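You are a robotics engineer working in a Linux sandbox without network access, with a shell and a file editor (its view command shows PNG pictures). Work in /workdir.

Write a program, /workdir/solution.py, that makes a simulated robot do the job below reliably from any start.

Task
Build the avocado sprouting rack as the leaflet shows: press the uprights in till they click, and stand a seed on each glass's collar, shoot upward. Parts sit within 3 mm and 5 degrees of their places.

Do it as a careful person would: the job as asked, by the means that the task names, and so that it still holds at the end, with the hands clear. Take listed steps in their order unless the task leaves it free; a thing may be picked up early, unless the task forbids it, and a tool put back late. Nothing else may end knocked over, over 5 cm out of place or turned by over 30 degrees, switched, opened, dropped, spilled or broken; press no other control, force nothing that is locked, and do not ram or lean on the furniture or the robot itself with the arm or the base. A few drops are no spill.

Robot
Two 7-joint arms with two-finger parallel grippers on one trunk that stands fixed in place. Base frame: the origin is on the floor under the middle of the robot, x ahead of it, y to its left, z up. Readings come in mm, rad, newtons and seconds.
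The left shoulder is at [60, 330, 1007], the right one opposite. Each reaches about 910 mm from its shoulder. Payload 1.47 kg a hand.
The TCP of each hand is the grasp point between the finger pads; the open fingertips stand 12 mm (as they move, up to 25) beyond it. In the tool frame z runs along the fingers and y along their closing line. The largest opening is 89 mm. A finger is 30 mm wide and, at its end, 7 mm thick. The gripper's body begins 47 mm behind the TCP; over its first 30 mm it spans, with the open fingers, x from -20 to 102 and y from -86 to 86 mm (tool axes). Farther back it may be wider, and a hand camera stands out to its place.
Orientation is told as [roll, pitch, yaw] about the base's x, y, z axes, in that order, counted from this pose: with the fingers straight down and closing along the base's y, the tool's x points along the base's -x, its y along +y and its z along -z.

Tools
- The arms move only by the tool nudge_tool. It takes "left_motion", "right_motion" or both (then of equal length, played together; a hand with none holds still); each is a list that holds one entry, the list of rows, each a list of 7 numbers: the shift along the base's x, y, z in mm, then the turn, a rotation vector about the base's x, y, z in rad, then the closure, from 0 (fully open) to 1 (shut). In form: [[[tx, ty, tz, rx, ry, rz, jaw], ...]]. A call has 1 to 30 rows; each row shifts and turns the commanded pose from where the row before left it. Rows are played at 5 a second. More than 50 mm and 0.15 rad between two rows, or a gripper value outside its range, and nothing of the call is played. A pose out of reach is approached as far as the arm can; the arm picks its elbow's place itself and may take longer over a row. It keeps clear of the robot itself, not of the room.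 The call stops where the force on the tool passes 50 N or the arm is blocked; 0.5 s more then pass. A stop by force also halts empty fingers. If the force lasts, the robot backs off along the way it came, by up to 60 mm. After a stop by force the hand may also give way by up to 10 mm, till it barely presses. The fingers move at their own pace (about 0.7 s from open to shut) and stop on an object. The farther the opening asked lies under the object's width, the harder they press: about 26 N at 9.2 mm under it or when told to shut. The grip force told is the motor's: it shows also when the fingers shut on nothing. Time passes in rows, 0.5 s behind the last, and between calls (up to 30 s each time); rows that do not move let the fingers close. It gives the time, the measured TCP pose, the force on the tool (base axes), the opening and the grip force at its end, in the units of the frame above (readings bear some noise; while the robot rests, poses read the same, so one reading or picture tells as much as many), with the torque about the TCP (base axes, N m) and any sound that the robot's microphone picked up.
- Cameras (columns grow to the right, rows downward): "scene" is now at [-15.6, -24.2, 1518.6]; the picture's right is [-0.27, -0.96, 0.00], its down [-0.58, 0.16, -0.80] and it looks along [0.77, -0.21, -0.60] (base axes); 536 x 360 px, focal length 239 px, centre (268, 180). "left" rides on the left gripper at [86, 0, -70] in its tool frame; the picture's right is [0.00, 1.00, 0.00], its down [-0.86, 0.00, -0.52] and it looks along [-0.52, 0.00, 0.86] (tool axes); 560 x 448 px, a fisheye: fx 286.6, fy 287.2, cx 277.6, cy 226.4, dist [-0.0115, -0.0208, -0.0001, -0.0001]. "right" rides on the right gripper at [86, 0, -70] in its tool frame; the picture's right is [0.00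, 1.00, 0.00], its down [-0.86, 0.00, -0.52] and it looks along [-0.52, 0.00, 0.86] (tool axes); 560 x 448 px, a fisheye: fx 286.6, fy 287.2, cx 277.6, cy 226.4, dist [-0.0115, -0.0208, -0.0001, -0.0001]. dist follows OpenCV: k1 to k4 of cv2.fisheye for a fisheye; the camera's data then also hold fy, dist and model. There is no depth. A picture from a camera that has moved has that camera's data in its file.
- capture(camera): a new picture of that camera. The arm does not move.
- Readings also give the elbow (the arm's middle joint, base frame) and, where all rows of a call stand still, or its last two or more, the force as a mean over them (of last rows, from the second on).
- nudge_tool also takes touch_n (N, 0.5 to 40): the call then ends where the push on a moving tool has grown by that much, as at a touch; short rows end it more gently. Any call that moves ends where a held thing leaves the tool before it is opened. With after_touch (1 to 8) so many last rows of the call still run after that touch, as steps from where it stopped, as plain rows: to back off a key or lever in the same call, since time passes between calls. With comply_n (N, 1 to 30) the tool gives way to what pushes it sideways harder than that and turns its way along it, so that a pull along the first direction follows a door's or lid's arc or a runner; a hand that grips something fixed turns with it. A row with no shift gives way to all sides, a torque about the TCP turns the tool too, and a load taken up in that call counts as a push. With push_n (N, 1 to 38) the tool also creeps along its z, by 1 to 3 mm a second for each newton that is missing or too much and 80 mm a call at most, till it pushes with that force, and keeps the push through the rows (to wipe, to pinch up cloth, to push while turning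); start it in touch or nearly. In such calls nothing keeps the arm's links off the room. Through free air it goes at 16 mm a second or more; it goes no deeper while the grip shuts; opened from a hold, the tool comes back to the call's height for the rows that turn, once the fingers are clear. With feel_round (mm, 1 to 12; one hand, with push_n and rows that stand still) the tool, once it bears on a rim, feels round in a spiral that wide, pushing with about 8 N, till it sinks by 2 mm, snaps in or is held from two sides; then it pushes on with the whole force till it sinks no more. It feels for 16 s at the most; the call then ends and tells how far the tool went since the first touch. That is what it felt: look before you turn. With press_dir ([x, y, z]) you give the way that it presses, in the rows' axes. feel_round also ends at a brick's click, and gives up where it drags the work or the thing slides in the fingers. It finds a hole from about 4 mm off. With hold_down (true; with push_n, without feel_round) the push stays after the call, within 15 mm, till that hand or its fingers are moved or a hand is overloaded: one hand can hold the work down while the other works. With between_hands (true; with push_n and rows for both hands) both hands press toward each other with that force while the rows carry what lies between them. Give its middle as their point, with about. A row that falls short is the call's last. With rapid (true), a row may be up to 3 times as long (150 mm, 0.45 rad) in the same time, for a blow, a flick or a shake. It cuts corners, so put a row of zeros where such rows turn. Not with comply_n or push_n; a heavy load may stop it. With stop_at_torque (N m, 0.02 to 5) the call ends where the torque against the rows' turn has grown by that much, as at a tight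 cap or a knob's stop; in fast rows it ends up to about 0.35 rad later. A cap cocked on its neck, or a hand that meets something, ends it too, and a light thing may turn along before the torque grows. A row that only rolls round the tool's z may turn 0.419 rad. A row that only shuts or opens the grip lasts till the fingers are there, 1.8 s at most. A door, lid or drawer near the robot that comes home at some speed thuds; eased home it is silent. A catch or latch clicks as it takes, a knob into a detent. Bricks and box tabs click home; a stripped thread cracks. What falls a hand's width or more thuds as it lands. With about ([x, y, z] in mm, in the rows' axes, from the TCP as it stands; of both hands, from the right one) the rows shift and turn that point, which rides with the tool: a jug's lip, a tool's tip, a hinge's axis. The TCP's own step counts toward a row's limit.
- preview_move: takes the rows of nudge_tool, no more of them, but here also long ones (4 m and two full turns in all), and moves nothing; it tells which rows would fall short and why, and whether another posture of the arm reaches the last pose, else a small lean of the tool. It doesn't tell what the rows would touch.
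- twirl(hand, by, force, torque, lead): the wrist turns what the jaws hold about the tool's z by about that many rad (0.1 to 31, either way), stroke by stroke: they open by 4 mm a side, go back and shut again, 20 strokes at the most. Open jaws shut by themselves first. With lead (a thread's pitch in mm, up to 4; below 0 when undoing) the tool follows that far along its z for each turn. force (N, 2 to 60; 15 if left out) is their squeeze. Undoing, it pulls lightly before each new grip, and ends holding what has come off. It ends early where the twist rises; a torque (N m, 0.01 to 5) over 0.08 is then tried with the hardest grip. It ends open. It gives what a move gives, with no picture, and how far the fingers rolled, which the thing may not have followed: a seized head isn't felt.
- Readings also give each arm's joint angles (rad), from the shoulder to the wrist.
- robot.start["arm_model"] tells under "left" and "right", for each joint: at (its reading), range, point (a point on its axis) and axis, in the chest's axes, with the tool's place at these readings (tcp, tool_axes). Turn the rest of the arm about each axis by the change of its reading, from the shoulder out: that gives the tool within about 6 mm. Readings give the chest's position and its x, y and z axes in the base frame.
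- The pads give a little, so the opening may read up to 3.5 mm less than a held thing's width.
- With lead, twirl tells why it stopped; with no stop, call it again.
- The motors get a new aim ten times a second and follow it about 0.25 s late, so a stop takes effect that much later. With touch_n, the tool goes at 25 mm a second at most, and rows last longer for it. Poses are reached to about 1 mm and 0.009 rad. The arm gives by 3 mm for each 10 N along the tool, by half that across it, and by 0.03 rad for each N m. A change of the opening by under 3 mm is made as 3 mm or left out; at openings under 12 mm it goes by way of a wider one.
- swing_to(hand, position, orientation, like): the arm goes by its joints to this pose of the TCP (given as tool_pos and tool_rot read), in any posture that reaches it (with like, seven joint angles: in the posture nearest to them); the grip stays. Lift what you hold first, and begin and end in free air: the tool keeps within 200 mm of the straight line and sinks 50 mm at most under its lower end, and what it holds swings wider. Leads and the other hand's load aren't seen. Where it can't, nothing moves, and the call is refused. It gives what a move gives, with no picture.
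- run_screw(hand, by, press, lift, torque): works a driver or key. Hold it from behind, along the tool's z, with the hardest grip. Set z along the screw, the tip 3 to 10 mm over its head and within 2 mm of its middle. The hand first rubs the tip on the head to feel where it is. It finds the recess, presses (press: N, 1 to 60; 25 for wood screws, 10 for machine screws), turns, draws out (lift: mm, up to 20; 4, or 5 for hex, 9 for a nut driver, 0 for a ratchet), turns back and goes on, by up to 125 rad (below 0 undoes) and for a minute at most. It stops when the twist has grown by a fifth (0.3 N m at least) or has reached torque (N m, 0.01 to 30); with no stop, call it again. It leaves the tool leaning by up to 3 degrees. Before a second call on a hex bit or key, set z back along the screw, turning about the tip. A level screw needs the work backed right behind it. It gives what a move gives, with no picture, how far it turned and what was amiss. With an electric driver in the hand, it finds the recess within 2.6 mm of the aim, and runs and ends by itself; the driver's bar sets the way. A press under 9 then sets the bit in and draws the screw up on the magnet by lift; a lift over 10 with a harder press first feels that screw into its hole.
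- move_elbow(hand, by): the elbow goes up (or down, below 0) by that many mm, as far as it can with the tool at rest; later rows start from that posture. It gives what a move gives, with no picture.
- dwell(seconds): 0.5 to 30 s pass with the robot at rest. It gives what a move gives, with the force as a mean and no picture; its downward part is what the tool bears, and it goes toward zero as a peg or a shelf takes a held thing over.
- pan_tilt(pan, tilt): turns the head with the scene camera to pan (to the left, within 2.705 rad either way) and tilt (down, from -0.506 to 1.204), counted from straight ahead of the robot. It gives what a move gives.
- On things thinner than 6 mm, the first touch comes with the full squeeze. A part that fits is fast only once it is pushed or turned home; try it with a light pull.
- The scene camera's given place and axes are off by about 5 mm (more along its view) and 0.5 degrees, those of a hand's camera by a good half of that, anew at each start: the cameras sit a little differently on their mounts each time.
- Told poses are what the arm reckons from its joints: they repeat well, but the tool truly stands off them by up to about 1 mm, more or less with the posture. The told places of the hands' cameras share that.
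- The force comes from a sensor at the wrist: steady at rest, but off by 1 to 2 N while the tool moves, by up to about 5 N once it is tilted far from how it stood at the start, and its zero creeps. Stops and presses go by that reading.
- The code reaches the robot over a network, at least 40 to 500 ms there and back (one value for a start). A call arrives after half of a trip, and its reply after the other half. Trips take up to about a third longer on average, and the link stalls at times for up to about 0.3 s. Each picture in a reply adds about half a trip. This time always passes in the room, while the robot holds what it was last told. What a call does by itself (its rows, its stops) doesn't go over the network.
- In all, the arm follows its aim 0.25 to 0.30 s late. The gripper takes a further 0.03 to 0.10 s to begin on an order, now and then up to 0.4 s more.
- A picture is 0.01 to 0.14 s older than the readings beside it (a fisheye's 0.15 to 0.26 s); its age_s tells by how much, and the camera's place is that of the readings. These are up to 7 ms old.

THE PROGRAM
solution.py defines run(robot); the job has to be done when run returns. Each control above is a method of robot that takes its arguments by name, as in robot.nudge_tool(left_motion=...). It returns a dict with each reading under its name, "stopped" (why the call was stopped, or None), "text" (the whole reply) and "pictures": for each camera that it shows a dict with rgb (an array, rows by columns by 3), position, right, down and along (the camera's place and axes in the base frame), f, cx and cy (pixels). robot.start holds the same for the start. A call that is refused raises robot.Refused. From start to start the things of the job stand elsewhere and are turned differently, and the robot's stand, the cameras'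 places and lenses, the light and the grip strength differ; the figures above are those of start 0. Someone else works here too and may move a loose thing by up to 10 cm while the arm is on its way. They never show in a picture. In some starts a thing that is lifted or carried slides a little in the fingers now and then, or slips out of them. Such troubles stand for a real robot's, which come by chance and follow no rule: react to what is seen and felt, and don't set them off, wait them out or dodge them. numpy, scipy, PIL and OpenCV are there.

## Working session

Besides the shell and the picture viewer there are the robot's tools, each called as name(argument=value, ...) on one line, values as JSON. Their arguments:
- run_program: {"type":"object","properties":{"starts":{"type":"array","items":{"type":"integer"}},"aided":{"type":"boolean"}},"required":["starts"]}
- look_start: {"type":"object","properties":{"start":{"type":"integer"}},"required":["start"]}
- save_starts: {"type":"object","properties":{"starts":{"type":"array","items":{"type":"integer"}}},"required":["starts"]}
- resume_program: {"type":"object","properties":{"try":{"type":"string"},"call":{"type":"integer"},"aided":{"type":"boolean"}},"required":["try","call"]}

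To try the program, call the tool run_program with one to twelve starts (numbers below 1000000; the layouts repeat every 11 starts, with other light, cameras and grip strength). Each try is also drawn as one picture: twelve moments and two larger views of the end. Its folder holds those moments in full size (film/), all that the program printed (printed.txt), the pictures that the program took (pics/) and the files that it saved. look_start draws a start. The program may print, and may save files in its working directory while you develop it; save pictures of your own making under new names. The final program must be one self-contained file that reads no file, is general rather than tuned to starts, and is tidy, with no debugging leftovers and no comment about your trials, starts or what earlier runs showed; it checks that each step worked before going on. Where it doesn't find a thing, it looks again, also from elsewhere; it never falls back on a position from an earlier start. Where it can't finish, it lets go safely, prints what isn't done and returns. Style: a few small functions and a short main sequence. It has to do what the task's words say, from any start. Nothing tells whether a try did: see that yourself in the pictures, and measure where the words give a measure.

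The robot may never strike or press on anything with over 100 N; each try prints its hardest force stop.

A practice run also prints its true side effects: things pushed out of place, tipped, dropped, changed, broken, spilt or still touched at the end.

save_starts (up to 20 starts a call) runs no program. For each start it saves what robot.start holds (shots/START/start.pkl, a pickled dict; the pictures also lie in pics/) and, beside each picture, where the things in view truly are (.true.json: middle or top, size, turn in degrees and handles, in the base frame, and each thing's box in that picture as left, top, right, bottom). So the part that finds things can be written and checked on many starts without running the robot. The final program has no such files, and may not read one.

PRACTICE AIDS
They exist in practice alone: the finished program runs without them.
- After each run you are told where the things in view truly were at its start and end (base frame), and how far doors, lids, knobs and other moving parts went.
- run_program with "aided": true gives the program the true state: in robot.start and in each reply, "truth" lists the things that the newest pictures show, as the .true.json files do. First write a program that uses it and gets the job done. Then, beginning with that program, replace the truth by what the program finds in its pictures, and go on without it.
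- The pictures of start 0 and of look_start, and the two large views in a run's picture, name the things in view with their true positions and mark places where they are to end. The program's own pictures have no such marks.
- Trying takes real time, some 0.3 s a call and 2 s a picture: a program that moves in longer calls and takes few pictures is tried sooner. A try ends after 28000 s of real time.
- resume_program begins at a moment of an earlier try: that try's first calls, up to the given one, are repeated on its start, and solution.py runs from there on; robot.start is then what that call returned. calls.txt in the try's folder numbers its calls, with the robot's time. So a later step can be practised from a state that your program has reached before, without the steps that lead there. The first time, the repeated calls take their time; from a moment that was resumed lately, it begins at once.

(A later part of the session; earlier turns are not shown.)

```bash
cd /workdir; sed -n 480,1000p dev/main.py
```

```text
    def set_fingers(self, opening):
        self.closure = float(1 - opening / FULL_OPENING)
        self.play([np.zeros(6)])

    def holds(self):
        return self.part is not None and -4 < self.opening - self.part.width < 2

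    def check_held(self):
        if not self.holds():
            raise Trouble(f'the {self.part.name} is not in the fingers')

    def take(self, part, pose):
        self.set_fingers(0)
        self.part = part
        self.taken = self.grip = inv(pose) @ self.tool
        self.check_held()

    def let_go(self, part):
        """Opens the fingers and lifts them clear of the part."""
        self.set_fingers(max(self.opening, part.width + 10))
        self.part = None
        self.shift((0, 0, part.top - part.low + 20), 20)

    def finger_bodies(self):
        return [carry(self.tool, body) for body in fingers(self.opening)]

    def look(self):
        return {**picture(self.robot, self.side), 'position': carry(self.tool, self.camera), 'blockers': self.finger_bodies()}

    def calibrate(self, pic):
        """Learns the camera's true place from where its own open fingertips show; returns the corrected picture."""
        end, half = tip(self.opening) - 1.9, self.opening / 2
        pads = [Outline(grid((-14, 15), (s * half, s * (half + 7.4)), (end - 20, end)), GREY) for s in (1, -1)]
        guesses = [self.tool @ frame(shift) for shift in grid((-6, 0, 6), (-6, 0, 6), (-12, -6, 0, 6, 12))]
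        seen, share = best_fit([{**pic, 'blockers': []}], pads, guesses, (5, 5, 5, 0.01, 0.01, 0.01))
        if share < 0.4:
            raise Trouble(f'the {self.side} camera does not show its fingers')
        error = self.tool[:3, 3] - seen[:3, 3]
        self.camera += error @ self.tool[:3, :3]
        return shifted(pic, frame(error))


def picture(robot, camera):
    pic = robot.capture(camera=camera)['pictures'][camera]
    vectors = {name: np.array(pic[name], float) for name in ('position', 'right', 'down', 'along')}
    return {**pic, **vectors, 'rgb': np.asarray(pic['rgb'], np.float32), 'blockers': []}


# ---------------------------------------------------------------- the job

TABLE_HEIGHTS = (754, 739, 769, 724, 784)
# Where to look from, in the base's frame (x along it to the left, y toward the robot).
VIEWS = (((270, 30), (-280, 10)), ((150, 90), (-150, 90)))
# Where to seek a part that has gone missing, the three views of each such place, and where to stand it up.
PLACES = ((0, 20), (260, 20), (-260, 20), (130, -130), (-130, -130), (400, -60), (-400, -60))
GLANCES = ((-80, 10), (80, 10), (0, 100))
SPOTS = np.r_[grid((0, 110, -110), (110, -90), [0]), grid((0, 70, -70), [0], [20])]
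# Small offsets from the seat for successive attempts at setting a part in.
NUDGES = ((0, 0), (0, 0), (0.9, 0), (-0.9, 0), (0, 0.9), (0, -0.9))
# Hops round the aim, for a part that stands on the rim of its hole.
HOPS = np.array([(0, 0, 0), (-1, 0, 0), (-0.5, 0.9, 0), (-0.5, -0.9, 0), (0.5, 0.9, 0), (0.5, -0.9, 0), (1, 0, 0)])
# Ways in which a part may have shifted in the fingers: forward and down in mm, and its tilt in degrees.
SLIDES = [frame((x, 0, z), (0, tilt, 0)) for x, z, tilt in grid((0, -2, 2), (0, -4, -8, -12), (0, -3, 3, -6, 6, -9, 9))]


class Job:
    def __init__(self, robot):
        self.robot = robot
        self.arms = [Arm(robot, 'left'), Arm(robot, 'right')]
        self.base = None
        self.loose = {part: [] for part in STEPS}
        self.open = {part: list(part.seats) for part in STEPS}
        self.built = [(BASE, BASE.seats[0])]
        self.last_place = (0, 20)       # where a part was last handled
        self.tried = []                 # poses at which missing parts were believed to be

    # -- keeping clear

    def obstacles(self, but=None):
        things = [(part, self.base @ seat) for part, seat in self.built]
        things += [(part, pose) for part in STEPS for pose in self.loose[part]]
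        return np.vstack([carry(pose, part.bulk) for part, pose in things if pose is not but])

    def highest(self, start, end, radius):
        """The highest point of anything within `radius` of the way between two poses."""
        points = self.obstacles()
        way = np.linspace(start[:2, 3], end[:2, 3], 25)
        return points[cdist(points[:, :2], way).min(1) < radius, 2].max(initial=self.base[2, 3])

    def travel(self, arm, tool, opening=None):
        """Goes up, across and down to a tool pose, with the hand and what it holds above everything on the way."""
        height = self.highest(arm.tool, tool, 110) + 45
        if arm.part:
            spare = 18 + 0.14 * arm.part.radius
            height = max(height, self.highest(arm.tool, tool, arm.part.radius + 30) + spare + arm.grip[2, 3])
        way = [arm.within_reach(up(max(0, height - pose[2, 3])) @ pose) for pose in (arm.tool, tool)]
        if opening is not None and way[0][2, 3] > arm.tool[2, 3]:
            arm.move(way.pop(0))
        arm.move(*way, tool, opening=opening)

    def swoop(self, arm, tool, opening=None):
        """Like `travel`, for a hand that has to turn far: it swings round high above everything."""
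        start, end = (arm.within_reach(up(self.base[2, 3] + 260 - pose[2, 3]) @ pose) for pose in (arm.tool, tool))
        arm.move(arm.within_reach(up(np.clip(start[2, 3] - arm.tool[2, 3], 0, 90)) @ arm.tool), start)
        arm.swing(arm.home)
        if tool is not arm.home:
            arm.swing(end)
            arm.move(tool, opening=opening)

    def other(self, arm):
        return self.arms[arm is self.arms[0]]

    def park(self, arm):
        """Brings the arm home, out of the way, and unwinds its joints."""
        if apart(arm.tool, arm.home) > 20:
            with suppress(Trouble):
                self.travel(arm, arm.home, opening=60)
            arm.swing(arm.home)

    # -- finding things

    def find_base(self):
        for pan, tilt in ((0, 0.75), (0.25, 0.6), (-0.25, 0.6)):
            self.robot.pan_tilt(pan=pan, tilt=tilt)
            pic = picture(self.robot, 'scene')
            for height in TABLE_HEIGHTS:
                found = search(pic, BASE, np.array([700, 0, height]), 240, np.arange(66, 115, 3), 2)
                if found:
                    self.base = found[0]
                    return
        raise Trouble("the rack's base was not found")

    def view(self, arm, x, y):
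        """Takes a picture straight down from above the point (x, y) of the base's frame."""
        self.park(self.other(arm))
        tool = arm.within_reach(self.base @ level((x, y, 250), -90) @ hand(31))
        self.travel(arm, tool, opening=None if arm.part else FULL_OPENING)
        return arm.look()

    def find_rack(self, pic):
        """Fixes the base's place from the rack's upper board in a picture taken above it."""
        upper, seat = [(part, seat) for part, seat in self.built if part in (BASE, RAIL)][-1]
        for lift in (0, 12, -12, 24, -24):
            centre = carry(self.base @ seat, (0, 0, lift))
            found = search(pic, upper, centre, 120, yaw_of(self.base) + np.arange(-15, 16, 3), 8)
            if found:
                self.base = found[0] @ inv(seat)
                return
        raise Trouble('the rack was not found from close by')

    def lying_about(self, pic, part):
        """The loose parts of one kind that the picture shows."""
        yaws = [0] if part.round else yaw_of(self.base @ part.seats[0]) + np.arange(-24, 25, 3 if part is RAIL else 8)
        centre = np.r_[pic['position'][:2], self.base[2, 3] + part.rest]
        on_rack = carry(self.base, BASE.bulk)[:, :2]
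        return [pose for pose in search(pic, part, centre, 210, yaws) if cdist(on_rack, [pose[:2, 3]]).min() > 10]

    def survey(self):
        """Looks from one place after another until as many loose parts are known as there are seats."""
        for arm, (x, y) in (view for pair in VIEWS for view in zip(self.arms, pair)):
            missing = [part for part in STEPS if len(self.loose[part]) < len(part.seats)]
            if missing:
                pic = self.view(arm, x, y)
            for part in missing:
                known = self.loose[part]
                new = [pose for pose in self.lying_about(pic, part) if all(apart(pose, old) > part.radius for old in known)]
                self.loose[part] = (known + new)[:len(part.seats)]

    def seek(self, part):
        """Finds a part that has gone missing, however it lies; returns its pose and the pictures that show it."""
        others = self.loose[part] + [self.base @ seat for kind, seat in self.built if kind is part]
        found = []
        for x, y in (self.last_place, *PLACES):
            centre = carry(self.base, (x, y, 0))
            arm = self.arms[int(centre[1] < 0)]
            pics = [self.view(arm, x + dx, y + dy) for dx, dy in GLANCES]
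            for share, pose in search_fallen(pics, part, centre, (0, 16, max(part.seats[0][2, 3], 70)), others):
                found.append((share - 0.05 * sum(apart(pose, old) < 8 for old in self.tried), pose, pics))
            found.sort(key=lambda f: -f[0])
            if found and found[0][0] > 0.62:
                break
        if not found or found[0][0] < 0.45:
            raise Unfinished(f'one {part.name} cannot be found')
        self.tried.append(found[0][1])
        return found[0][1:]

    def standing(self, part, pose, pics):
        """The part's level pose if it stands on the table, else None."""
        turn = 0 if part.round else 2
        guesses = [level((*pose[:2, 3], self.base[2, 3] + rest), yaw_of(pose)) for rest in (0, part.rest)]
        seen, share = best_fit(pics, part.fallen, guesses, (4, 4, 0.03, 0.05, 0.05, 0.01 + turn))
        as_found = fit(pics, part.fallen, pose, [0.01] * 6, [2])[1]
        return levelled(seen) if abs(pose[2, 3] - seen[2, 3]) < 8 and share > as_found - 0.1 else None

    def sight_rack(self, pic, part, seat, bodies):
        """The base's pose as told by the part that `part` sits on, or None where that isn't seen."""
        index = min((i for i, (p, _) in enumerate(self.built) if p is part.on), key=lambda i: apart(self.built[i][1], seat))
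        under = self.built[index][1]
        bodies = bodies + [p.body(self.base @ s) for p, s in self.built if p.on is part.on]
        slack = (3, 3, 0.1, 0.01, 0.01, 0.01) if part.on.round else (3, 3, 0.5, 0.1, 0.1, 0.7)
        pose, share = fit([{**pic, 'blockers': pic['blockers'] + bodies}], part.on.in_rack, self.base @ under, slack)
        return pose @ inv(under) if share > 0.5 else None

    # -- choosing a grip

    def choices(self, arm, poses, grip, opening, obstacles, lift, spare=20, twist=110):
        """(cost, pose) for each of a part's poses in which the arm can reach it with the given grip, the best first."""
        points, options = np.vstack([*fingers(opening), UNDERSIDE]), []
        for pose in poses:
            tool = pose @ grip
            askew, roll, clearance = arm.askew(tool), abs(tool[2, 1]), carry(tool, UNDERSIDE)[:, 2].min() - self.base[2, 3]
            if askew < twist and roll < 0.5 and clearance > 2 and arm.reaches(tool, spare) and arm.reaches(up(lift) @ tool, spare):
                body, near = carry(tool, points), obstacles[cdist(obstacles[:, :2], [tool[:2, 3]])[:, 0] < 230]
                room = cdist(body[:, :2], near[:, :2])[body[:, 2:] < near[:, 2] + 1].min(initial=min(clearance, 14))
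                options.append((0.1 * askew + 30 * roll + 0.5 * (14 - room) ** 2, pose))
        return sorted(options, key=lambda option: option[0])

    def plan(self, part, seat):
        """Chooses the loose part, the arm, and the hand's lean and headings for picking it up and for setting it in."""
        plans, goal, rise = [], self.base @ seat, part.entry + 30
        for (index, pose), arm, lean in product(enumerate(self.loose[part]), self.arms, range(part.lean, 46, 2)):
            grip, obstacles, lift = grip_on(part, lean), self.obstacles(but=pose), goal[2, 3] - pose[2, 3] + rise
            takes = self.choices(arm, pose @ part.turns(), grip, part.width + 18, obstacles, lift)
            puts = takes and self.choices(arm, goal @ part.turns(), grip, part.width + 10, obstacles, rise, 35)
            if puts:
                cost = lean + takes[0][0] + puts[0][0] + 0.02 * abs(pose[1, 3] - arm.shoulder[1])
                plans.append((cost, index, arm, grip, takes[0][1], inv(self.base) @ puts[0][1]))
        return min(plans, key=lambda plan: plan[0])[1:] if plans else None

    def free_spots(self, part, turn, yaws):
        """Poses in which the part, turned by `turn` and then by one of `yaws`, can be set down with room round it."""
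        obstacles = self.obstacles()
        poses = [self.base @ level(spot, yaw) @ part.laid(turn) for spot in SPOTS for yaw in yaws]
        return [pose for pose in poses
                if cdist(part.body(pose)[:, :2], obstacles[obstacles[:, 2] > part.lowest(pose) + 3, :2]).min() > 12]

    def plan_rescue(self, part, pose, sideways):
        """Chooses the arm, the grip and the spot for standing a part up or, at a cost, for laying it down better."""
        square = yaw_of(part.seats[0]) + np.array([-30, -15, 0, 15, 30, 150, 165, 180, 195, 210])
        goals = [(0, self.free_spots(part, up(0), range(0, 360, 20) if part.round else square))]
        if tilt_of(pose) > 45:
            goals += [(60, self.free_spots(part, frame(turn=(0, 90, 0)) @ inv(sideways), (20, 40, 140, 160)))]
        plans, obstacles, pads = [], self.obstacles(), np.vstack(fingers(part.width))
        for arm, lean, ahead in product(self.arms, range(-130, 131, 5), (14, 10, 6, 2, -2)):
            grip = sideways @ grip_on(part, lean, ahead)

            def best(poses, opening):
                clear = [p for p in poses if carry(p @ grip, pads)[:, 2].min() > part.lowest(p) + 1.5]
                return self.choices(arm, clear, grip, opening, obstacles, 40, spare=10, twist=180)[:1]

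            for take in best(pose @ part.turns(), part.width + 18):
                for extra, spots in goals:
                    for put in best(spots, part.width + 10):
                        cost = take[0] + put[0] + extra + 0.1 * abs(lean - 20 - tilt_of(pose) / 2) - ahead + 0.03 * put[1][0, 3]
                        plans.append((cost, arm, grip, take[1], put[1]))
        if not plans:
            raise Unfinished(f'a fallen {part.name} is out of reach')
        return min(plans, key=lambda plan: plan[0])[1:]

    # -- handling a part

    def pick(self, arm, part, pose, grip):
        """Looks at the part from just above it and again with the fingers round it; takes it and returns where it stood."""
        slack = (4, 4, 0.03, 0.05, 0.05, 0.01 if part.round else 2)
        seen, share = fit([arm.look()], part.outlines, pose, slack)
        if share < 0.5 or apart(seen, pose) > 8:
            raise Trouble(f'the {part.name} is not where it was seen')
        pose = levelled(seen)
        arm.move(up(part.top - part.low + 4) @ pose @ grip)
        if arm.lower((pose @ grip)[2, 3], 5, 5) and arm.tool[2, 3] > (pose @ grip)[2, 3] + 3:
            raise Trouble(f'the fingers met something on their way down to the {part.name}')
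        seen, share = fit([arm.look()], part.outlines, pose, slack)
        if share < 0.4 or apart(seen, pose) > 3:
            raise Trouble(f'the {part.name} is not between the fingers')
        arm.take(part, levelled(seen))
        return levelled(seen)

    def measure(self, arm, seat):
        """Finds from new pictures where the rack is and how the held part lies; returns whether the rack was seen."""
        part, pivot = arm.part, up(arm.part.hold)
        watcher = self.post_watcher(arm, seat) if part is UPRIGHT else None
        pics, held = [arm.look()], part.body(arm.tool @ inv(arm.grip))
        base = self.sight_rack(pics[0], part, seat, [held])
        if base is None:
            return False
        if watcher:
            side = watcher.look()
            other = self.sight_rack(side, part, seat, [held, *arm.finger_bodies(), carry(arm.tool, HOUSING)])
            if other is not None:
                side['blockers'] += [*arm.finger_bodies(), carry(arm.tool, HOUSING)]
                pics.append(shifted(side, base @ inv(other)))
        self.base = level((*base[:2, 3], self.base[2, 3]), yaw_of(base))
        outlines, taken = moved(part.in_hand, inv(pivot)), arm.tool @ inv(arm.taken) @ pivot
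        fits = [fit(pics, outlines, taken @ slide, (3, 0.4, 3, 0.3, 4, 0.4), (6, 4, 3, 2, 2)) for slide in SLIDES]
        seen, share = max(fits, key=lambda f: f[1] + 0.04 * (f is fits[0]))
        if share > 0.45:
            arm.grip = pivot @ inv(seen) @ arm.tool
        return True

    def post_watcher(self, arm, seat):
        """Puts the other hand where its camera sees the held upright and its slot from the side."""
        watcher = self.other(arm)
        place = level((self.base @ seat)[:3, 3], yaw_of(self.base) - 90 - 68 * watcher.sign)
        self.travel(watcher, place @ frame((-165, 0, 105)) @ hand(45), opening=FULL_OPENING)
        return watcher

    def set_in(self, arm, home):
        """Lowers the held part till it touches, hopping round on a rim; returns whether it ends in its seat."""
        part = arm.part
        for hop in HOPS if part.snug else HOPS[:1]:
            if hop.any():
                aside = home @ inv(arm.grip) @ frame(hop) @ arm.grip
                arm.move(up(arm.tool[2, 3] + 5 - aside[2, 3]) @ aside, pace=3)
            touched = arm.lower(home[2, 3] - 9, 2, 4 if part.round else 6)
            arm.check_held()
            if not touched or arm.tool[2, 3] < home[2, 3] + part.short:
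                return touched
        return False

    def insert(self, arm, seat):
        """Carries the held part to its seat, lines it up and sets it in; tries again where it catches."""
        part = arm.part
        for dx, dy in NUDGES:
            self.travel(arm, arm.within_reach(self.base @ frame((0, part.stage, part.entry + 30)) @ seat @ arm.grip))
            if not self.measure(arm, seat):
                self.find_rack(self.view(arm, 40 * arm.sign, 60))
                continue
            home = self.base @ frame((dx, dy, 0)) @ seat @ arm.grip
            if not arm.reaches(home, 5):
                break
            self.travel(arm, up(part.entry + 5) @ home)
            if self.set_in(arm, home):
                return True
            arm.move(up(part.entry + 20) @ home, pace=15)
        return False

    def put_back(self, arm, pose):
        """Sets the held part down where it stood or, if the way there is barred, on what lies below."""
        with suppress(Trouble):
            self.travel(arm, arm.within_reach(up(25) @ pose @ arm.grip))
        arm.lower((pose @ arm.grip)[2, 3] - 10, 2, 4)

    def press(self, arm, seat):
        """Presses on the upright with the shut fingertips till it clicks, steering against the arm's sideways give."""
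        top = self.base @ seat @ up(UPRIGHT.top)
        tool = next(t for t in (top @ hand(lean) @ frame((15, 0, -tip(0))) for lean in range(8, 60, 2)) if arm.reaches(up(30) @ t))
        arm.move(up(25) @ tool)
        arm.set_fingers(0)
        arm.move(up(5) @ tool, pace=8)
        start, idle, clicks, sent = arm.tool[:3, 3], arm.force, self.clicks(), np.zeros(3)
        for depth in range(7, 45, 3):
            give, force = arm.tool[:3, 3] - start - sent, arm.force - idle
            if self.clicks() > clicks or force[2] > 30:
                break
            drift = (give[:2] - 0.3 * force[:2]) / max(give[2], 4) * (give[2] + 3)
            arm.shift(np.r_[-drift, -depth] - sent, 2)
            sent = np.r_[-drift, -depth]
        arm.shift(-sent + (0, 0, 25), 10)

    def clicks(self):
        return sum(arm.clicks for arm in self.arms)

    def click_in(self, arm, seat, clicks):
        """Presses the upright till more than `clicks` clicks have been heard."""
        for _ in range(3):
            if self.clicks() == clicks:
                self.press(arm, seat)
        if self.clicks() == clicks:
            raise Unfinished('an upright does not click')

    def check_seated(self, arm, part, seat):
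        """Looks at the part that was set in, if need be again from above."""
        goal, slack = self.base @ seat, (3, 3, 3, 1.5, 1.5, 0.01 if part.round else 1)
        for look in (arm.look, lambda: self.view(arm, seat[0, 3], 60)):
            seen, share = fit([look()], part.in_rack, goal, slack)
            if share > 0.5 and apart(seen, goal) < 3.5 and abs(seen[2, 3] - goal[2, 3]) < 5:
                return
        raise Trouble(f'the {part.name} does not sit in its place')

    def fit_part(self, part):
        """Fetches one loose part and sets it into the open seat that is farthest from where the parts lie."""
        self.open[part].sort(key=lambda seat: apart(self.base @ seat, self.loose[part][0]))
        plan = self.plan(part, self.open[part][-1])
        if plan is None:
            return self.stand_up(part, self.loose[part].pop())
        index, arm, grip, pose, goal = plan
        self.park(self.other(arm))
        self.travel(arm, up(part.top - part.low + 10) @ pose @ grip, opening=part.width + 18)
        del self.loose[part][index]
        clicks, done = self.clicks(), False
        try:
            pose = self.pick(arm, part, pose, grip)
            done = self.insert(arm, goal)
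        finally:
            if arm.holds() and not done:
                self.put_back(arm, pose)
            self.release(arm, part)
        if not done:
            raise Trouble(f'the {part.name} does not go into its place')
        if part is UPRIGHT:
            self.click_in(arm, goal, clicks)
        else:
            self.check_seated(arm, part, goal)
        self.built.append((part, self.open[part].pop()))

    def release(self, arm, part):
        self.last_place = (inv(self.base) @ arm.tool)[:2, 3]
        arm.let_go(part)

    def stand_up(self, part, pose):
        """Takes a part as it lies and sets it down on a free spot, on its foot where one move allows that."""
        sideways = level(yaw=90 if part is UPRIGHT else 0)
        held = replace(part, width=56, hold=45) if part is UPRIGHT else part
        arm, grip, pose, spot = self.plan_rescue(held, pose, sideways)
        self.park(self.other(arm))
        try:
            self.swoop(arm, up(40) @ pose @ grip, opening=held.width + 18)
            seen, share = fit([arm.look()], part.fallen, pose, (1, 1, 1, 1, 1, 0.01 if part.round else 1))
            if share < 0.3 or apart(seen, pose) > 8:
                raise Trouble(f'the {part.name} is not where it was seen')
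            arm.lower((pose @ grip)[2, 3], 3, 4)
            arm.take(held, pose)
            self.swoop(arm, up(15) @ spot @ arm.grip)
        finally:
            if arm.holds():
                arm.lower((spot @ arm.grip)[2, 3] - 8, 2, 3)
            self.release(arm, held)
            self.swoop(arm, arm.home)
        if tilt_of(spot) < 1:
            self.loose[part].append(spot)

    def retrieve(self, part):
        """Seeks a missing part; one that stands counts as loose again, any other is stood up to be sought anew."""
        pose, pics = self.seek(part)
        for arm in self.arms:
            self.park(arm)
        level_pose = self.standing(part, pose, pics)
        if level_pose is None:
            self.stand_up(part, pose)
        else:
            self.loose[part].append(level_pose)

    def build(self, part):
        """Fills all seats of one kind of part."""
        for _ in range(len(part.seats) + 16):
            try:
                if len(self.loose[part]) < len(self.open[part]):
                    self.retrieve(part)
                else:
                    self.fit_part(part)
            except Trouble as trouble:
                print(f'Trying again: {trouble}.')
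                for arm in self.arms:
                    self.park(arm)
            if not self.open[part]:
                return
        raise Unfinished(f'one {part.name} could not be put in place')


def run(robot):
    job = Job(robot)
    try:
        for arm in job.arms:
            arm.swing(arm.home)
        job.find_base()
        for arm in job.arms:
            job.find_rack(arm.calibrate(job.view(arm, 40 * arm.sign, 20)))
        job.survey()
        for part in STEPS:
            job.build(part)
        print('The rack is built.')
    except (Trouble, Unfinished, robot.Refused) as trouble:
        left = ', '.join(f'{len(seats)} x {part.name}' for part, seats in job.open.items() if seats)
        print(f'Not done: {left} ({trouble}).')
    for arm in job.arms:
        with suppress(Trouble):
            job.park(arm)
```

```bash
cd /workdir; cat dev/hooks.py; echo ------; cat dev/tip.py; echo -----; cat dev/sk.py; echo ----; cat dev/cover.py; echo ---; cat dev/lg.sh dev/mk.sh dev/mkt.sh dev/ed.py
```

```text
# ======== practice logging (not part of the final program) ========
import time as _time, pickle as _pk, sys as _sys, traceback as _tb
np.set_printoptions(suppress=True, linewidth=200, precision=1)
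_NAMES = {'base': 'rack base', 'rail': 'rack rail', 'upright': 'rack upright', 'glass': 'sprouting glass', 'collar': 'seed collar', 'seed': 'sprouted seed'}
class _Spy:
    def __init__(s, robot):
        s._r = robot; s.start = robot.start; s.Refused = robot.Refused; s.n = 0; s.t = 0; s.truth = robot.start.get('truth') or []
        s.f = open('log.txt', 'w'); s.fits = []
    def w(s, *a): s.f.write(' '.join(str(x) for x in a) + '\n'); s.f.flush()
    def __getattr__(s, name):
        f = getattr(s._r, name)
        def call(**kw):
            r = f(**kw); s.n += 1; s.t = r.get('t', s.t)
            if r.get('truth') is not None: s.truth = r['truth']
            for p in (r.get('pictures') or {}).values(): p['call'] = s.n; p['cam'] = kw.get('camera')
            extra = [l[:200] for l in r['text'].split('\n') if not l.startswith(('stops so', 't:', 'left_', 'right_', 'chest', 'head', 'left joints', 'right joints'))]
            if name == 'nudge_tool':
                h = 'left' if 'left_motion' in kw else 'right'; rows = np.array(kw[h + '_motion'][0])
                s.w(f'  .{s.n} {s.t} {h[0]} n{len(rows)} d{rows[:, :3].sum(0)} {"touch" if "touch_n" in kw else ""} -> {r[h + "_tool_pos"]} F{r[h + "_ft_force"]} w{r[h + "_gripper_width"]} j{r[h + "_joint angles"]}', extra or '')
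            elif name != 'capture': s.w(f'  .{s.n} {name}', r.get(kw.get('hand', '') + '_joint angles', ''), extra or '')
            return r
        return call
    def true(s, part, pose):
        c = carry(pose, (0, 0, part.top / 2)); T = [t for t in s.truth if t['name'] == _NAMES[part.name]]
        if not T: return ''
        t = min(T, key=lambda t: np.linalg.norm(t['centre'] - c))
        tilt = np.degrees(np.arccos(min(1, pose[2, 2])))
        return f"err {c - t['centre']} tilt {tilt:.1f}/{t['tilt']} true {t['centre']} yaw {t['yaw']}"
def _d(T): return f"{T[:3, 3]} {Rotation.from_matrix(T[:3, :3]).as_rotvec(degrees=True)}"
def _lean(T): return round(np.degrees(np.arctan2(-T[2, 0] * -1, -T[2, 2])))
_run, _fit = run, fit
def run(robot):
    spy = _Spy(robot); last = {}
    def fit2(pics, outlines, guess, slack, *a):
        r = _fit(pics, outlines, guess, slack, *a); who = _sys._getframe(1).f_code.co_name; last['share'] = r[1]; last['pose'] = r[0]
        if who == '<genexpr>': return r
        if who == '<listcomp>': who = _sys._getframe(2).f_code.co_name
        if who == 'measure': last['best'] = max(last['best'], r[1])
        if who == 'sight_rack': last['rack'] = r[1]
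        if who == 'measure': last['n'] += 1
        if who != 'search' and (who != 'measure' or last['n'] == 1):
            spy.fits.append(dict(who=who, pics=[{k: v for k, v in p.items() if k != 'rgb'} for p in pics], outlines=[tuple(o) for o in outlines], guess=guess, slack=slack, args=a, result=r, truth=spy.truth, part=last.get('part')))
            spy.w(f'    fit#{len(spy.fits) - 1} {who} pics {[p["call"] for p in pics]} share {r[1]:.2f} moved {_d(inv(guess) @ r[0])}')
        return r
    globals()['fit'] = fit2
    globals()['print'] = lambda *a: (spy.w('PRINT', *a), _sys.stdout.write(f'[{spy.n}] ' + ' '.join(map(str, a)) + '\n'))
    def wrap(cls, name, after):
        f = getattr(cls, name)
        def g(self, *a, **k):
            if name == 'fit_part': last['part'] = a[0].name; spy.w(f'=== {a[0].name} call {spy.n}')
            if name == 'measure': last['grip'] = a[0].taken; last['best'] = 0; last['n'] = 0
            r = f(self, *a, **k); after(self, r, *a, **k); return r
        setattr(cls, name, g)
    wrap(Job, 'fit_part', lambda *a: None)
    wrap(Job, 'find_rack', lambda j, r, pic: spy.w('BEARINGS', _d(j.base), spy.true(BASE, j.base)))
    wrap(Job, 'survey', lambda j, r: [spy.w('SURVEY', p.name, [x[:3, 3] for x in j.loose[p]]) for p in STEPS])
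    wrap(Job, 'plan', lambda j, r, part, seat: r and spy.w('PLAN', r[1].side, 'lean', _lean(r[2]), 'take', r[3][:3, 3], round(yaw_of(r[3])), 'put', round(yaw_of(j.base @ r[4]))))
    wrap(Job, 'pick', lambda j, r, arm, part, *a: spy.w('PICK', part.name, spy.true(part, r)))
    def measured(j, r, arm, seat, *a):
        part = arm.part; under = min((s for p, s in j.built if p is part.on), key=lambda s: apart(s, seat))
        spy.w('MEASURE', part.name, f"{last['best']:.2f}", spy.true(part, arm.tool @ inv(arm.grip)).split('true')[0], '| slid', _d(up(-part.hold) @ last['grip'] @ inv(arm.grip) @ up(part.hold)), '| rack', f"{last['rack']:.2f}", spy.true(part.on, j.base @ under).split('tilt')[0])
    def lowered(j, r, height, *a):
        if j.part or _sys._getframe(2).f_code.co_name == 'stand_up': spy.w('LOWER', r, f'{j.tool[2, 3] - height - 9:.1f}', j.force, j.part and spy.true(j.part, j.tool @ inv(j.grip)))
    wrap(Arm, 'lower', lowered)
    wrap(Job, 'measure', measured)
    wrap(Job, 'check_seated', lambda j, r, arm, part, seat: spy.w('SEATED', part.name, f'{last["share"]:.2f}', _d(inv(j.base @ seat) @ last['pose']), spy.true(part, j.base @ seat)))
    def sought(j, r, part):
        spy.w('SOUGHT', part.name, 'call', spy.n, 'cpu', round(_time.process_time()), spy.true(part, r[0]))
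        _pk.dump(dict(part=part.name, pose=r[0], pics=[{**p, 'rgb': p['rgb'].astype(np.uint8)} for p in r[1]], truth=spy.truth, base=j.base, loose={p.name: j.loose[p] for p in STEPS}, built=[(p.name, s) for p, s in j.built]), open(f'seek{spy.n}.pkl', 'wb'))
    wrap(Job, 'seek', sought)
    _sf = search_fallen
    def sf(pics, part, *a):
        r = sorted(_sf(pics, part, *a), key=lambda f: -f[0]); spy.w('MATCHES', ' '.join(f'{s:.2f}{carry(p, (0, 0, part.top / 2)).round()}t{tilt_of(p):.0f}' for s, p in r[:3])); return r
    globals()['search_fallen'] = sf
    wrap(Job, 'standing', lambda j, r, *a: spy.w('STANDING', r is not None))
    wrap(Job, 'plan_rescue', lambda j, r, part, *a: spy.w('RESCUE', r[0].side, 'L', _lean(r[1]), 'take lean', _lean(r[2] @ r[1]), 'askew', round(r[0].askew(r[2] @ r[1])), 'put', r[3][:3, 3], 'tilt', round(tilt_of(r[3])), 'askew', round(r[0].askew(r[3] @ r[1])), 'cpu', round(_time.process_time())))
    wrap(Job, 'stand_up', lambda j, r, part, pose: None)
    wrap(Job, 'click_in', lambda j, r, arm, seat, c: spy.w('CLICKED', spy.true(UPRIGHT, j.base @ seat)))
    _look = Arm.look
    def look(a): p = _look(a); p.update(tool=a.tool, opening=a.opening, grip=a.taken); return p
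    Arm.look = look
    try: globals().get('_test', _run)(spy)
    except Exception: spy.w(_tb.format_exc()); _sys.stdout.write(_tb.format_exc()[-600:])
    _pk.dump(spy.fits, open('fits.pkl', 'wb'))
------

def _test(robot):
    job = Job(robot); rng = np.random.default_rng(int(robot.start['right_tool_pos'][0] * 10)); ends = []
    for arm in job.arms: arm.swing(arm.home)
    job.find_base()
    for arm in job.arms: job.find_rack(arm.calibrate(job.view(arm, 40 * arm.sign, 20)))
    job.survey()
    def tip_over(part):
        index, arm, grip, pose, goal = job.plan(part, job.open[part][0]); job.park(job.other(arm))
        job.travel(arm, up(part.top - part.low + 10) @ pose @ grip, opening=part.width + 18); del job.loose[part][index]
        try:
            pose = job.pick(arm, part, pose, grip); was = (inv(job.base) @ pose)[:2, 3]
            xy = was if rng.random() < 0.4 and part is not UPRIGHT else (rng.uniform(-30, 150) * np.sign(was[0]), rng.uniform(0, 110) if part in (UPRIGHT, RAIL) else rng.uniform(85, 110))
            to = job.base @ level((*xy, 0), yaw_of(pose) - yaw_of(job.base) + rng.uniform(-30, 30))
            h = job.highest(to, to, part.radius + 10) - to[2, 3] + 20
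            turn = (rng.choice([-1, 1]) * rng.uniform(30, 42), rng.uniform(-5, 25), 0) if part is not RAIL else (0, 0, 0)
            job.travel(arm, arm.within_reach(to @ up(h + part.top / 2) @ frame(turn=turn) @ up(-part.top / 2) @ arm.grip))
        finally:
            job.release(arm, part); robot.dwell(seconds=2); job.park(arm)
    su = job.stand_up
    def both_ends(part, pose, *a):
        if part is GLASS and tilt_of(pose) > 45 and _ENDS:
            for q in (pose, pose @ up(104) @ frame(turn=(180, 0, 0))):
                try:
                    arm, grip, q, spot = job.plan_rescue(part, q, up(0)); job.swoop(arm, up(40) @ q @ grip, opening=60)
                    p = arm.look(); ends.append(dict(pic={**p, 'rgb': p['rgb'].astype(np.uint8)}, pose=q)); job.swoop(arm, arm.home)
                except (Trouble, Unfinished) as t: print('ends', t); job.park(arm)
            _pk.dump(ends, open('ends.pkl', 'wb'))
        return su(part, pose, *a)
    job.stand_up = both_ends
    for part in STEPS:
        for k in range(_TIPS.get(part.name, 0)):
            robot.w('#### TIP', part.name, robot.n)
            try: tip_over(part)
            except Trouble as t: print('tip:', t)
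            for _ in range(4):
                if len(job.loose[part]) == len(job.open[part]): break
                try: job.retrieve(part)
                except Trouble as t: print('T:', t); [job.park(a) for a in job.arms]
                except Unfinished as t: print('U:', t); return
            else: print('gave up', part.name); return
        if part.name in _BUILD: job.build(part)
-----
import sys,time; sys.path.insert(0,'/workdir/dev')
from fallen import *
P={p.name:p for p in (BASE,*STEPS)}
def seekdata(run,n):
    d=pickle.load(open(glob.glob(f'/workdir/runs/{run}*/seek{n}.pkl')[0],'rb'))
    for p in d['pics']: p['rgb']=p['rgb'].astype(np.float32)
    d['part']=P[d['part']]; return d
class FakeArm(Arm):
    def __init__(s,side): s.side,s.sign=side,1 if side=='left' else -1; s.shoulder=np.array([60,330*s.sign,1007.])
def fakejob(d):
    j=Job.__new__(Job); j.arms=[FakeArm('left'),FakeArm('right')]; j.base=d['base']; j.loose={P[k]:v for k,v in d['loose'].items()}; j.built=[(P[k],s) for k,s in d['built']]; return j
----
import sys; sys.path.insert(0,'/workdir/dev')
from sk import *
from dataclasses import replace
d=seekdata('026',36)
def scene(part):
    j=fakejob(d); k=STEPS.index(part)
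    for p in STEPS[:k]: j.loose[p]=[]; j.built+=[(p,s) for s in p.seats]
    j.loose[part]=j.loose[part][1:]; return j
def plan(j,part,pose):
    sideways=level(yaw=90 if part is UPRIGHT else 0); held=replace(part,width=56,hold=45) if part is UPRIGHT else part
    try: return j.plan_rescue(held,pose,sideways)
    except Unfinished: return None
def lean(T): return round(np.degrees(np.arctan2(T[2,0],-T[2,2])))
for name in sys.argv[1:]:
    part=P[name]; j=scene(part); tilt={'seed':105,'collar':50}.get(name,90); t0=time.time()
    places={'upright':[(0,110,12),(0,0,20),(-100,0,20),(220,30,0),(0,-75,0)],'glass':[(0,120,0),(240,100,0),(250,-70,0),(0,-105,0)],'seed':[(0,110,0),(-220,100,0),(-230,-48,0),(-100,-90,0),(-300,-116,0)],'collar':[(0,110,0),(-235,110,0),(-100,-90,0)]}[name]
    for pl in places:
        out=[]
        for yaw in range(0,360,30):
            pose=j.base@level(pl,yaw+90+90)@part.laid(frame(turn=(tilt,0,0))); r=plan(j,part,pose); s='--'
            if r is not None:
                s=f'{r[0].side[0]}{lean(r[1])}'
                if tilt_of(r[3])>10:
                    r2=plan(j,part,r[3]); s+='>'+('--' if r2 is None else 'lie' if tilt_of(r2[3])>10 else f'{lean(r2[1])}')
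                else: r2=r
                if r2 is not None and tilt_of(r2[3])<10:
                    old=j.loose[part]; j.loose[part]=[r2[3]]
                    if any(j.plan(part,s_) is None for s_ in (part.seats[0],part.seats[-1])): s+='!'
                    j.loose[part]=old
            out.append(s)
        print(name,carry(j.base,pl).round(),' '.join(f'{o:9}' for o in out),round(time.time()-t0),flush=True)
---
#!/bin/bash
for d in /workdir/runs/$1*; do echo "## $d"; grep -vE "^  \.|^    fit" $d/log.txt | cut -c1-${2:-190}; done
#!/bin/bash
cd /workdir; cat dev/main.py dev/hooks.py > solution.py; python3 -c "import ast;ast.parse(open('solution.py').read())"
#!/bin/bash
cd /workdir; cat dev/main.py dev/hooks.py dev/tip.py > solution.py; echo "$1" >> solution.py; python3 -c "import ast;ast.parse(open('solution.py').read())"
class Ed:
    def __init__(s,f='/workdir/dev/main.py'): s.f=f; s.s=open(f).read()
    def rep(s,a,b):
        assert s.s.count(a)==1,(s.s.count(a),a); s.s=s.s.replace(a,b)
    def between(s,a,b,new):
        i=s.s.index(a); j=s.s.index(b,i); s.s=s.s[:i]+new+s.s[j:]
    def save(s): open(s.f,'w').write(s.s)
```

```bash
cd /workdir; ls runs/028_start14; cut -c1-220 runs/028_start14/log.txt | tail -40; cat runs/028_start14/printed.txt | tail
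```

```text
calls.txt
film
film.png
fits.pkl
log.txt
pics
printed.txt
seek98.pkl
solution.py
    fit#135 search_fallen pics [86, 88, 90] share 0.07 moved [ 2.9 -0.6  2.9] [-0.2 -0.1 -0.1]
    fit#136 search_fallen pics [86, 88, 90] share 0.18 moved [ 0.  0. -0.] [-0.1 -0.1 -0.1]
    fit#137 search_fallen pics [86, 88, 90] share 0.13 moved [0. 0. 0.] [ 0.1 -0.   0. ]
    fit#138 search_fallen pics [86, 88, 90] share 0.08 moved [0. 0. 0.] [-0.3 -0.2 -0.1]
    fit#139 search_fallen pics [86, 88, 90] share 0.07 moved [ 0.  -0.4  0.1] [0.4 0.2 0.1]
    fit#140 search_fallen pics [86, 88, 90] share 0.55 moved [-0.2  0.1  0.1] [ 1.6 -0.5  0.2]
    fit#141 search_fallen pics [86, 88, 90] share 0.50 moved [ 2.1 -0.6  1. ] [-1.1  0.3 -0.3]
MATCHES 0.24[611. 217. 812.]t11 0.19[590. 251. 781.]t73 0.19[614. 234. 858.]t15
  .91 417.0 l n12 d[-247.4  107.1   16.8]  -> [400.1, 469.5, 1020.1] F[-0.1, 0.0, 0.6] w59.8 j[-0.56, -0.506, 0.11, 2.403, 0.147, 1.093, -0.513] 
  .92 swing_to [-0.468, -0.503, 0.03, 2.403, 0.099, 1.087, -0.482] 
  .93 422.0 r n15 d[372.6 -43.2 -16.2]  -> [772.1, -512.9, 1003.1] F[0.6, -0.1, 0.0] w88.7 j[-0.347, 0.562, 0.084, 1.37, 0.187, 0.703, -0.443] 
  .95 424.7 r n9 d[ -6.3 159.9   0. ]  -> [766.8, -353.4, 1003.2] F[0.3, 0.1, 0.0] w88.7 j[-0.079, 0.438, 0.045, 1.569, 0.052, 0.595, -0.119] 
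  .97 427.2 r n8 d[-86.9 -83.5   0. ]  -> [679.9, -436.2, 1003.2] F[0.4, 0.0, 0.2] w88.7 j[-0.255, 0.187, 0.066, 1.913, 0.215, 0.529, -0.389] 
    fit#142 search_fallen pics [94, 96, 98] share 0.28 moved [ 0.1 -0.   0.1] [ 0.1 -0.2 -0.2]
    fit#143 search_fallen pics [94, 96, 98] share 0.27 moved [ 0.  -1.4 -0.2] [ 1.9 -2.2  3.6]
    fit#144 search_fallen pics [94, 96, 98] share 0.33 moved [-0.3 -0.   0. ] [-0.3  0.1 -0.1]
    fit#145 search_fallen pics [94, 96, 98] share 0.32 moved [ 0.3  0.4 -0.5] [-0.8 -2.4  1.2]
    fit#146 search_fallen pics [94, 96, 98] share 0.31 moved [ 0.9 -0.5 -0.6] [0.4 0.6 0.4]
    fit#147 search_fallen pics [94, 96, 98] share 0.33 moved [ 0.3 -0.5 -1.1] [ 0.3  0.  -1.2]
    fit#148 search_fallen pics [94, 96, 98] share 0.27 moved [-0.5  0.5 -0.8] [ 0.7 -1.9 -1.9]
    fit#149 search_fallen pics [94, 96, 98] share 0.24 moved [-0.1  0.4  0.9] [ 0.5 -1.  -1.4]
    fit#150 search_fallen pics [94, 96, 98] share 0.25 moved [0.  0.1 0. ] [0.1 0.1 0.2]
    fit#151 search_fallen pics [94, 96, 98] share 0.16 moved [ 1.  -0.2 -0.2] [-0.4 -4.   0.3]
    fit#152 search_fallen pics [94, 96, 98] share 0.32 moved [-0.1 -0.2 -0.9] [-0.1  0.4  0.1]
    fit#153 search_fallen pics [94, 96, 98] share 0.29 moved [-0.2  0.7  2.7] [-0.2 -0.7  1.7]
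    fit#154 search_fallen pics [94, 96, 98] share 0.33 moved [ 3.4 -0.4 -1.2] [ 1.1 -4.7  0.9]
    fit#155 search_fallen pics [94, 96, 98] share 0.29 moved [ 0.1  1.  -0.5] [1.3 2.9 0.3]
    fit#156 search_fallen pics [94, 96, 98] share 0.32 moved [ 0. -0. -0.] [ 0.  -0.4  0.2]
    fit#157 search_fallen pics [94, 96, 98] share 0.27 moved [1.8 0.1 1. ] [-0.1  0.4 -1.7]
    fit#158 search_fallen pics [94, 96, 98] share 0.30 moved [ 0.1 -0.  -0.1] [ 0.   0.4 -0. ]
    fit#159 search_fallen pics [94, 96, 98] share 0.29 moved [-2.6 -0.1  1.2] [-1.4 -9.2  3.2]
    fit#160 search_fallen pics [94, 96, 98] share 0.29 moved [-0.1 -0.   0.2] [ 0.1  0.1 -0.2]
    fit#161 search_fallen pics [94, 96, 98] share 0.24 moved [-0.7  1.4  0.9] [-3.1 -1.8  0.5]
MATCHES 0.33[ 641. -357.  799.]t20 0.33[ 660. -503.  788.]t15 0.32[ 748. -343.  789.]t8
SOUGHT upright call 98 cpu 622 err [ 238.6 -242.5   20.8] tilt 46.3/90 true [667.0, 59.0, 780.0] yaw 5.0
  .99 460.9 r n13 d[-279.6  -33.5   16.7]  -> [400.1, -469.9, 1020.4] F[0.3, 0.1, 0.2] w59.8 j[-0.4, -0.506, -0.024, 2.407, 0.065, 1.08, -0.447] 
  .100 swing_to [-0.469, -0.506, 0.033, 2.405, 0.099, 1.084, -0.476] 
    fit#162 standing pics [78, 80, 82] share 0.59 moved [-0.  0.  0.] [-0. -0. -0.]
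STANDING False
PRINT U: a fallen upright is out of reach
[100] U: a fallen upright is out of reach
```

```bash
cd /workdir; bash dev/lg.sh 028_start14; bash dev/lg.sh 028_start13 | tail -60
```

```text
## /workdir/runs/028_start14
BEARINGS [703.8 -34.5 753.8] [ 0.   0.  92.5] err [ 0.8  0.5 -0.2] tilt 0.0/0 true [703.0, -35.0, 764.0] yaw -88.0
BEARINGS [703.4 -35.4 753.3] [ 0.   0.  92.3] err [ 0.4 -0.4 -0.7] tilt 0.0/0 true [703.0, -35.0, 764.0] yaw -88.0
SURVEY upright [array([588.9, 272.2, 759.3]), array([591.2, 208.6, 759.3])]
SURVEY rail [array([594.3, -38.9, 753.3])]
SURVEY glass [array([764.9, 288.2, 753.3]), array([688.9, 204.5, 753.3]), array([684.6, 285. , 753.3]), array([768.3, 208.2, 753.3])]
SURVEY collar [array([ 685.6, -271.4,  753.3]), array([ 689.1, -356.2,  753.3]), array([ 603.8, -274.8,  753.3]), array([ 607.3, -359.6,  753.3])]
SURVEY seed [array([ 759.3, -268.4,  753.3]), array([ 830. , -335.4,  753.3]), array([ 827.2, -265.8,  753.3]), array([ 762.1, -338.1,  753.3])]
#### TIP upright 22
PLAN right lean 20 take [591.2 208.6 759.3] 4 put 2
PICK upright err [-0.3 -0.2 -1.2] tilt 0.0/0 true [590.0, 208.0, 801.0] yaw -88.0
MATCHES 0.27[548. -19. 839.]t142 0.27[548. -19. 839.]t142 0.27[529.  88. 811.]t45
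MATCHES 0.36[ 547. -110.  843.]t36 0.35[593.  75. 764.]t93 0.32[ 550. -109.  852.]t40
MATCHES 0.32[580. 210. 808.]t5 0.29[612. 256. 829.]t34 0.28[677. 125. 786.]t60
MATCHES 0.31[ 740. -275.  795.]t11 0.31[ 742. -347.  791.]t28 0.24[ 741. -341.  792.]t5
MATCHES 0.47[881. 120. 816.]t22 0.46[880. 139. 832.]t6 0.37[700.  13. 790.]t37
MATCHES 0.58[ 906. -184.  801.]t46 0.57[ 899. -163.  843.]t7 0.50[902. -89. 812.]t10
MATCHES 0.24[611. 217. 812.]t11 0.19[590. 251. 781.]t73 0.19[614. 234. 858.]t15
MATCHES 0.33[ 641. -357.  799.]t20 0.33[ 660. -503.  788.]t15 0.32[ 748. -343.  789.]t8
SOUGHT upright call 98 cpu 622 err [ 238.6 -242.5   20.8] tilt 46.3/90 true [667.0, 59.0, 780.0] yaw 5.0
STANDING False
PRINT U: a fallen upright is out of reach
PICK glass err [ 0.3  0.5 -1.7] tilt 0.0/0 true [771.0, 313.0, 806.0] yaw -90.0
MATCHES 0.41[648. -69. 831.]t89 0.37[739. -24. 858.]t90 0.33[682. 186. 842.]t90
MATCHES 0.44[626. 104. 770.]t89 0.43[626.  94. 770.]t90 0.38[ 694. -136.  798.]t35
MATCHES 0.47[558. 261. 890.]t90 0.30[661. 264. 807.]t20 0.25[513. 117. 811.]t60
MATCHES 0.24[ 512. -140.  810.]t64 0.24[ 734. -283.  870.]t46 0.22[ 548. -174.  873.]t70
MATCHES 0.43[709.  72. 785.]t87 0.40[711. -11. 803.]t70 0.34[718.  56. 811.]t56
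MATCHES 0.38[705. -78. 775.]t89 0.37[ 705. -109.  775.]t84 0.28[710.  -6. 790.]t61
MATCHES 0.33[661. 323. 861.]t65 0.31[661. 323. 860.]t66 0.24[673. 260. 813.]t31
MATCHES 0.41[ 632. -473.  812.]t162 0.34[ 684. -533.  873.]t24 0.33[ 776. -295.  854.]t2
SOUGHT glass call 206 cpu 655 err [-133.4   28.1   84.4] tilt 89.8/0 true [691.0, 233.0, 806.0] yaw -90.0
STANDING False
RESCUE left L 80 take lean -10 askew 77 put [585.2  -6.2 752.3] tilt 0 askew 3 cpu 662
RESCUE left L 85 take lean -5 askew 93 put [585.2  -6.2 752.3] tilt 0 askew 3 cpu 666
RESCUE left L 80 take lean -10 askew 77 put [585.2  -6.2 752.3] tilt 0 askew 3 cpu 673
PRINT T: the glass is not where it was seen
MATCHES 0.52[639. 264. 867.]t32 0.48[651. 288. 779.]t89 0.39[665.  73. 867.]t62
MATCHES 0.44[627. 106. 771.]t90 0.39[ 759. -110.  802.]t89 0.36[641.  91. 856.]t90
MATCHES 0.44[558. 260. 890.]t90 0.42[662. 267. 815.]t15 0.22[673. 281. 867.]t45
MATCHES 0.25[ 514. -141.  813.]t62 0.23[ 733. -283.  870.]t45 0.23[ 555. -178.  886.]t45
MATCHES 0.39[709.  70. 785.]t88 0.37[777. 230. 872.]t43 0.35[965. 224. 877.]t47
MATCHES 0.40[716. -83. 869.]t39 0.40[706. -10. 776.]t88 0.34[ 715. -103.  868.]t59
MATCHES 0.24[720. 322. 871.]t51 0.21[688. 292. 849.]t84 0.17[775. 224. 841.]t13
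MATCHES 0.35[ 775. -330.  819.]t7 0.30[ 724. -263.  874.]t48 0.29[ 776. -285.  796.]t47
SOUGHT glass call 293 cpu 1190 err [-52.4  31.2  61.2] tilt 32.0/0 true [691.0, 233.0, 806.0] yaw -90.0
STANDING False
RESCUE right L 30 take lean 62 askew 29 put [585.2  -6.2 752.3] tilt 0 askew 2 cpu 1198
LOWER False -8.9 [-0.3  0.2 -0.8] None
PRINT T: the glass is not in the fingers
MATCHES 0.49[652. 284. 772.]t89 0.07[746. 236. 839.]t68 0.02[721. 234. 812.]t55
MATCHES 0.47[626. 103. 771.]t90 0.36[ 759. -132.  802.]t88 0.36[533. -64. 847.]t89
MATCHES 0.40[546. 251. 869.]t63 0.27[686. 237. 769.]t82 0.25[513. 109. 810.]t53
MATCHES 0.38[ 543. -262.  864.]t73 0.24[ 733. -283.  872.]t45 0.23[ 546. -177.  871.]t64
MATCHES 0.40[709.  70. 782.]t89 0.34[966. 226. 874.]t47 0.31[945. 253. 861.]t54
MATCHES 0.41[706. -11. 777.]t90 0.37[ 712. -132.  806.]t38 0.37[698. -79. 812.]t49
MATCHES 0.42[667. 324. 852.]t13 0.28[694. 323. 862.]t6 0.22[672. 262. 811.]t33
MATCHES 0.32[ 640. -475.  801.]t27 0.27[ 775. -252.  769.]t85 0.22[ 903. -383.  859.]t64
SOUGHT glass call 368 cpu 1658 err [-39.4 -29.  -34.3] tilt 88.9/0 true [691.0, 313.0, 806.0] yaw -90.0
STANDING False
RESCUE left L 80 take lean -9 askew 91 put [585.2  -6.2 752.3] tilt 0 askew 3 cpu 1661
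PRINT ends the left arm was kept from its aim
RESCUE left L 95 take lean 4 askew 81 put [585.2  -6.2 752.3] tilt 0 askew 3 cpu 1664
PRINT ends the left arm was kept from its aim
RESCUE left L 80 take lean -9 askew 91 put [585.2  -6.2 752.3] tilt 0 askew 3 cpu 1667
PRINT T: the left arm was kept from its aim
MATCHES 0.36[535. 355. 862.]t48 0.35[533. 198. 857.]t48 0.33[813. 209. 807.]t33
MATCHES 0.46[626. 100. 770.]t89 0.41[ 692. -134.  799.]t32 0.36[536. -65. 853.]t83
MATCHES 0.44[558. 260. 892.]t90 0.28[686. 238. 773.]t79 0.26[520. 116. 824.]t55
MATCHES 0.28[ 736. -273.  857.]t33 0.24[ 509. -124.  807.]t74 0.23[ 543. -173.  866.]t60
MATCHES 0.45[706.  37. 862.]t24 0.45[709.  70. 783.]t89 0.34[720.  49. 815.]t66
MATCHES 0.38[706. -80. 779.]t89 0.38[ 705. -108.  779.]t88 0.36[707.   1. 786.]t80
MATCHES 0.43[663. 327. 827.]t12 0.24[692. 321. 877.]t7 0.17[703. 263. 882.]t52
MATCHES 0.35[ 684. -531.  880.]t24 0.32[ 725. -264.  875.]t49 0.29[ 777. -296.  864.]t2
SOUGHT glass call 453 cpu 2171 err [ -64.5 -132.6  -35.8] tilt 88.8/0 true [691.0, 233.0, 806.0] yaw -90.0
STANDING False
RESCUE right L 90 take lean 1 askew 49 put [585.2  -6.2 752.3] tilt 0 askew 2 cpu 2176
RESCUE left L 90 take lean -1 askew 65 put [585.2  -6.2 752.3] tilt 0 askew 3 cpu 2181
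RESCUE right L 90 take lean 1 askew 49 put [585.2  -6.2 752.3] tilt 0 askew 2 cpu 2185
LOWER False -9.3 [-0.9  0.6 -0.5] None
PRINT T: the glass is not in the fingers
PRINT gave up glass
```

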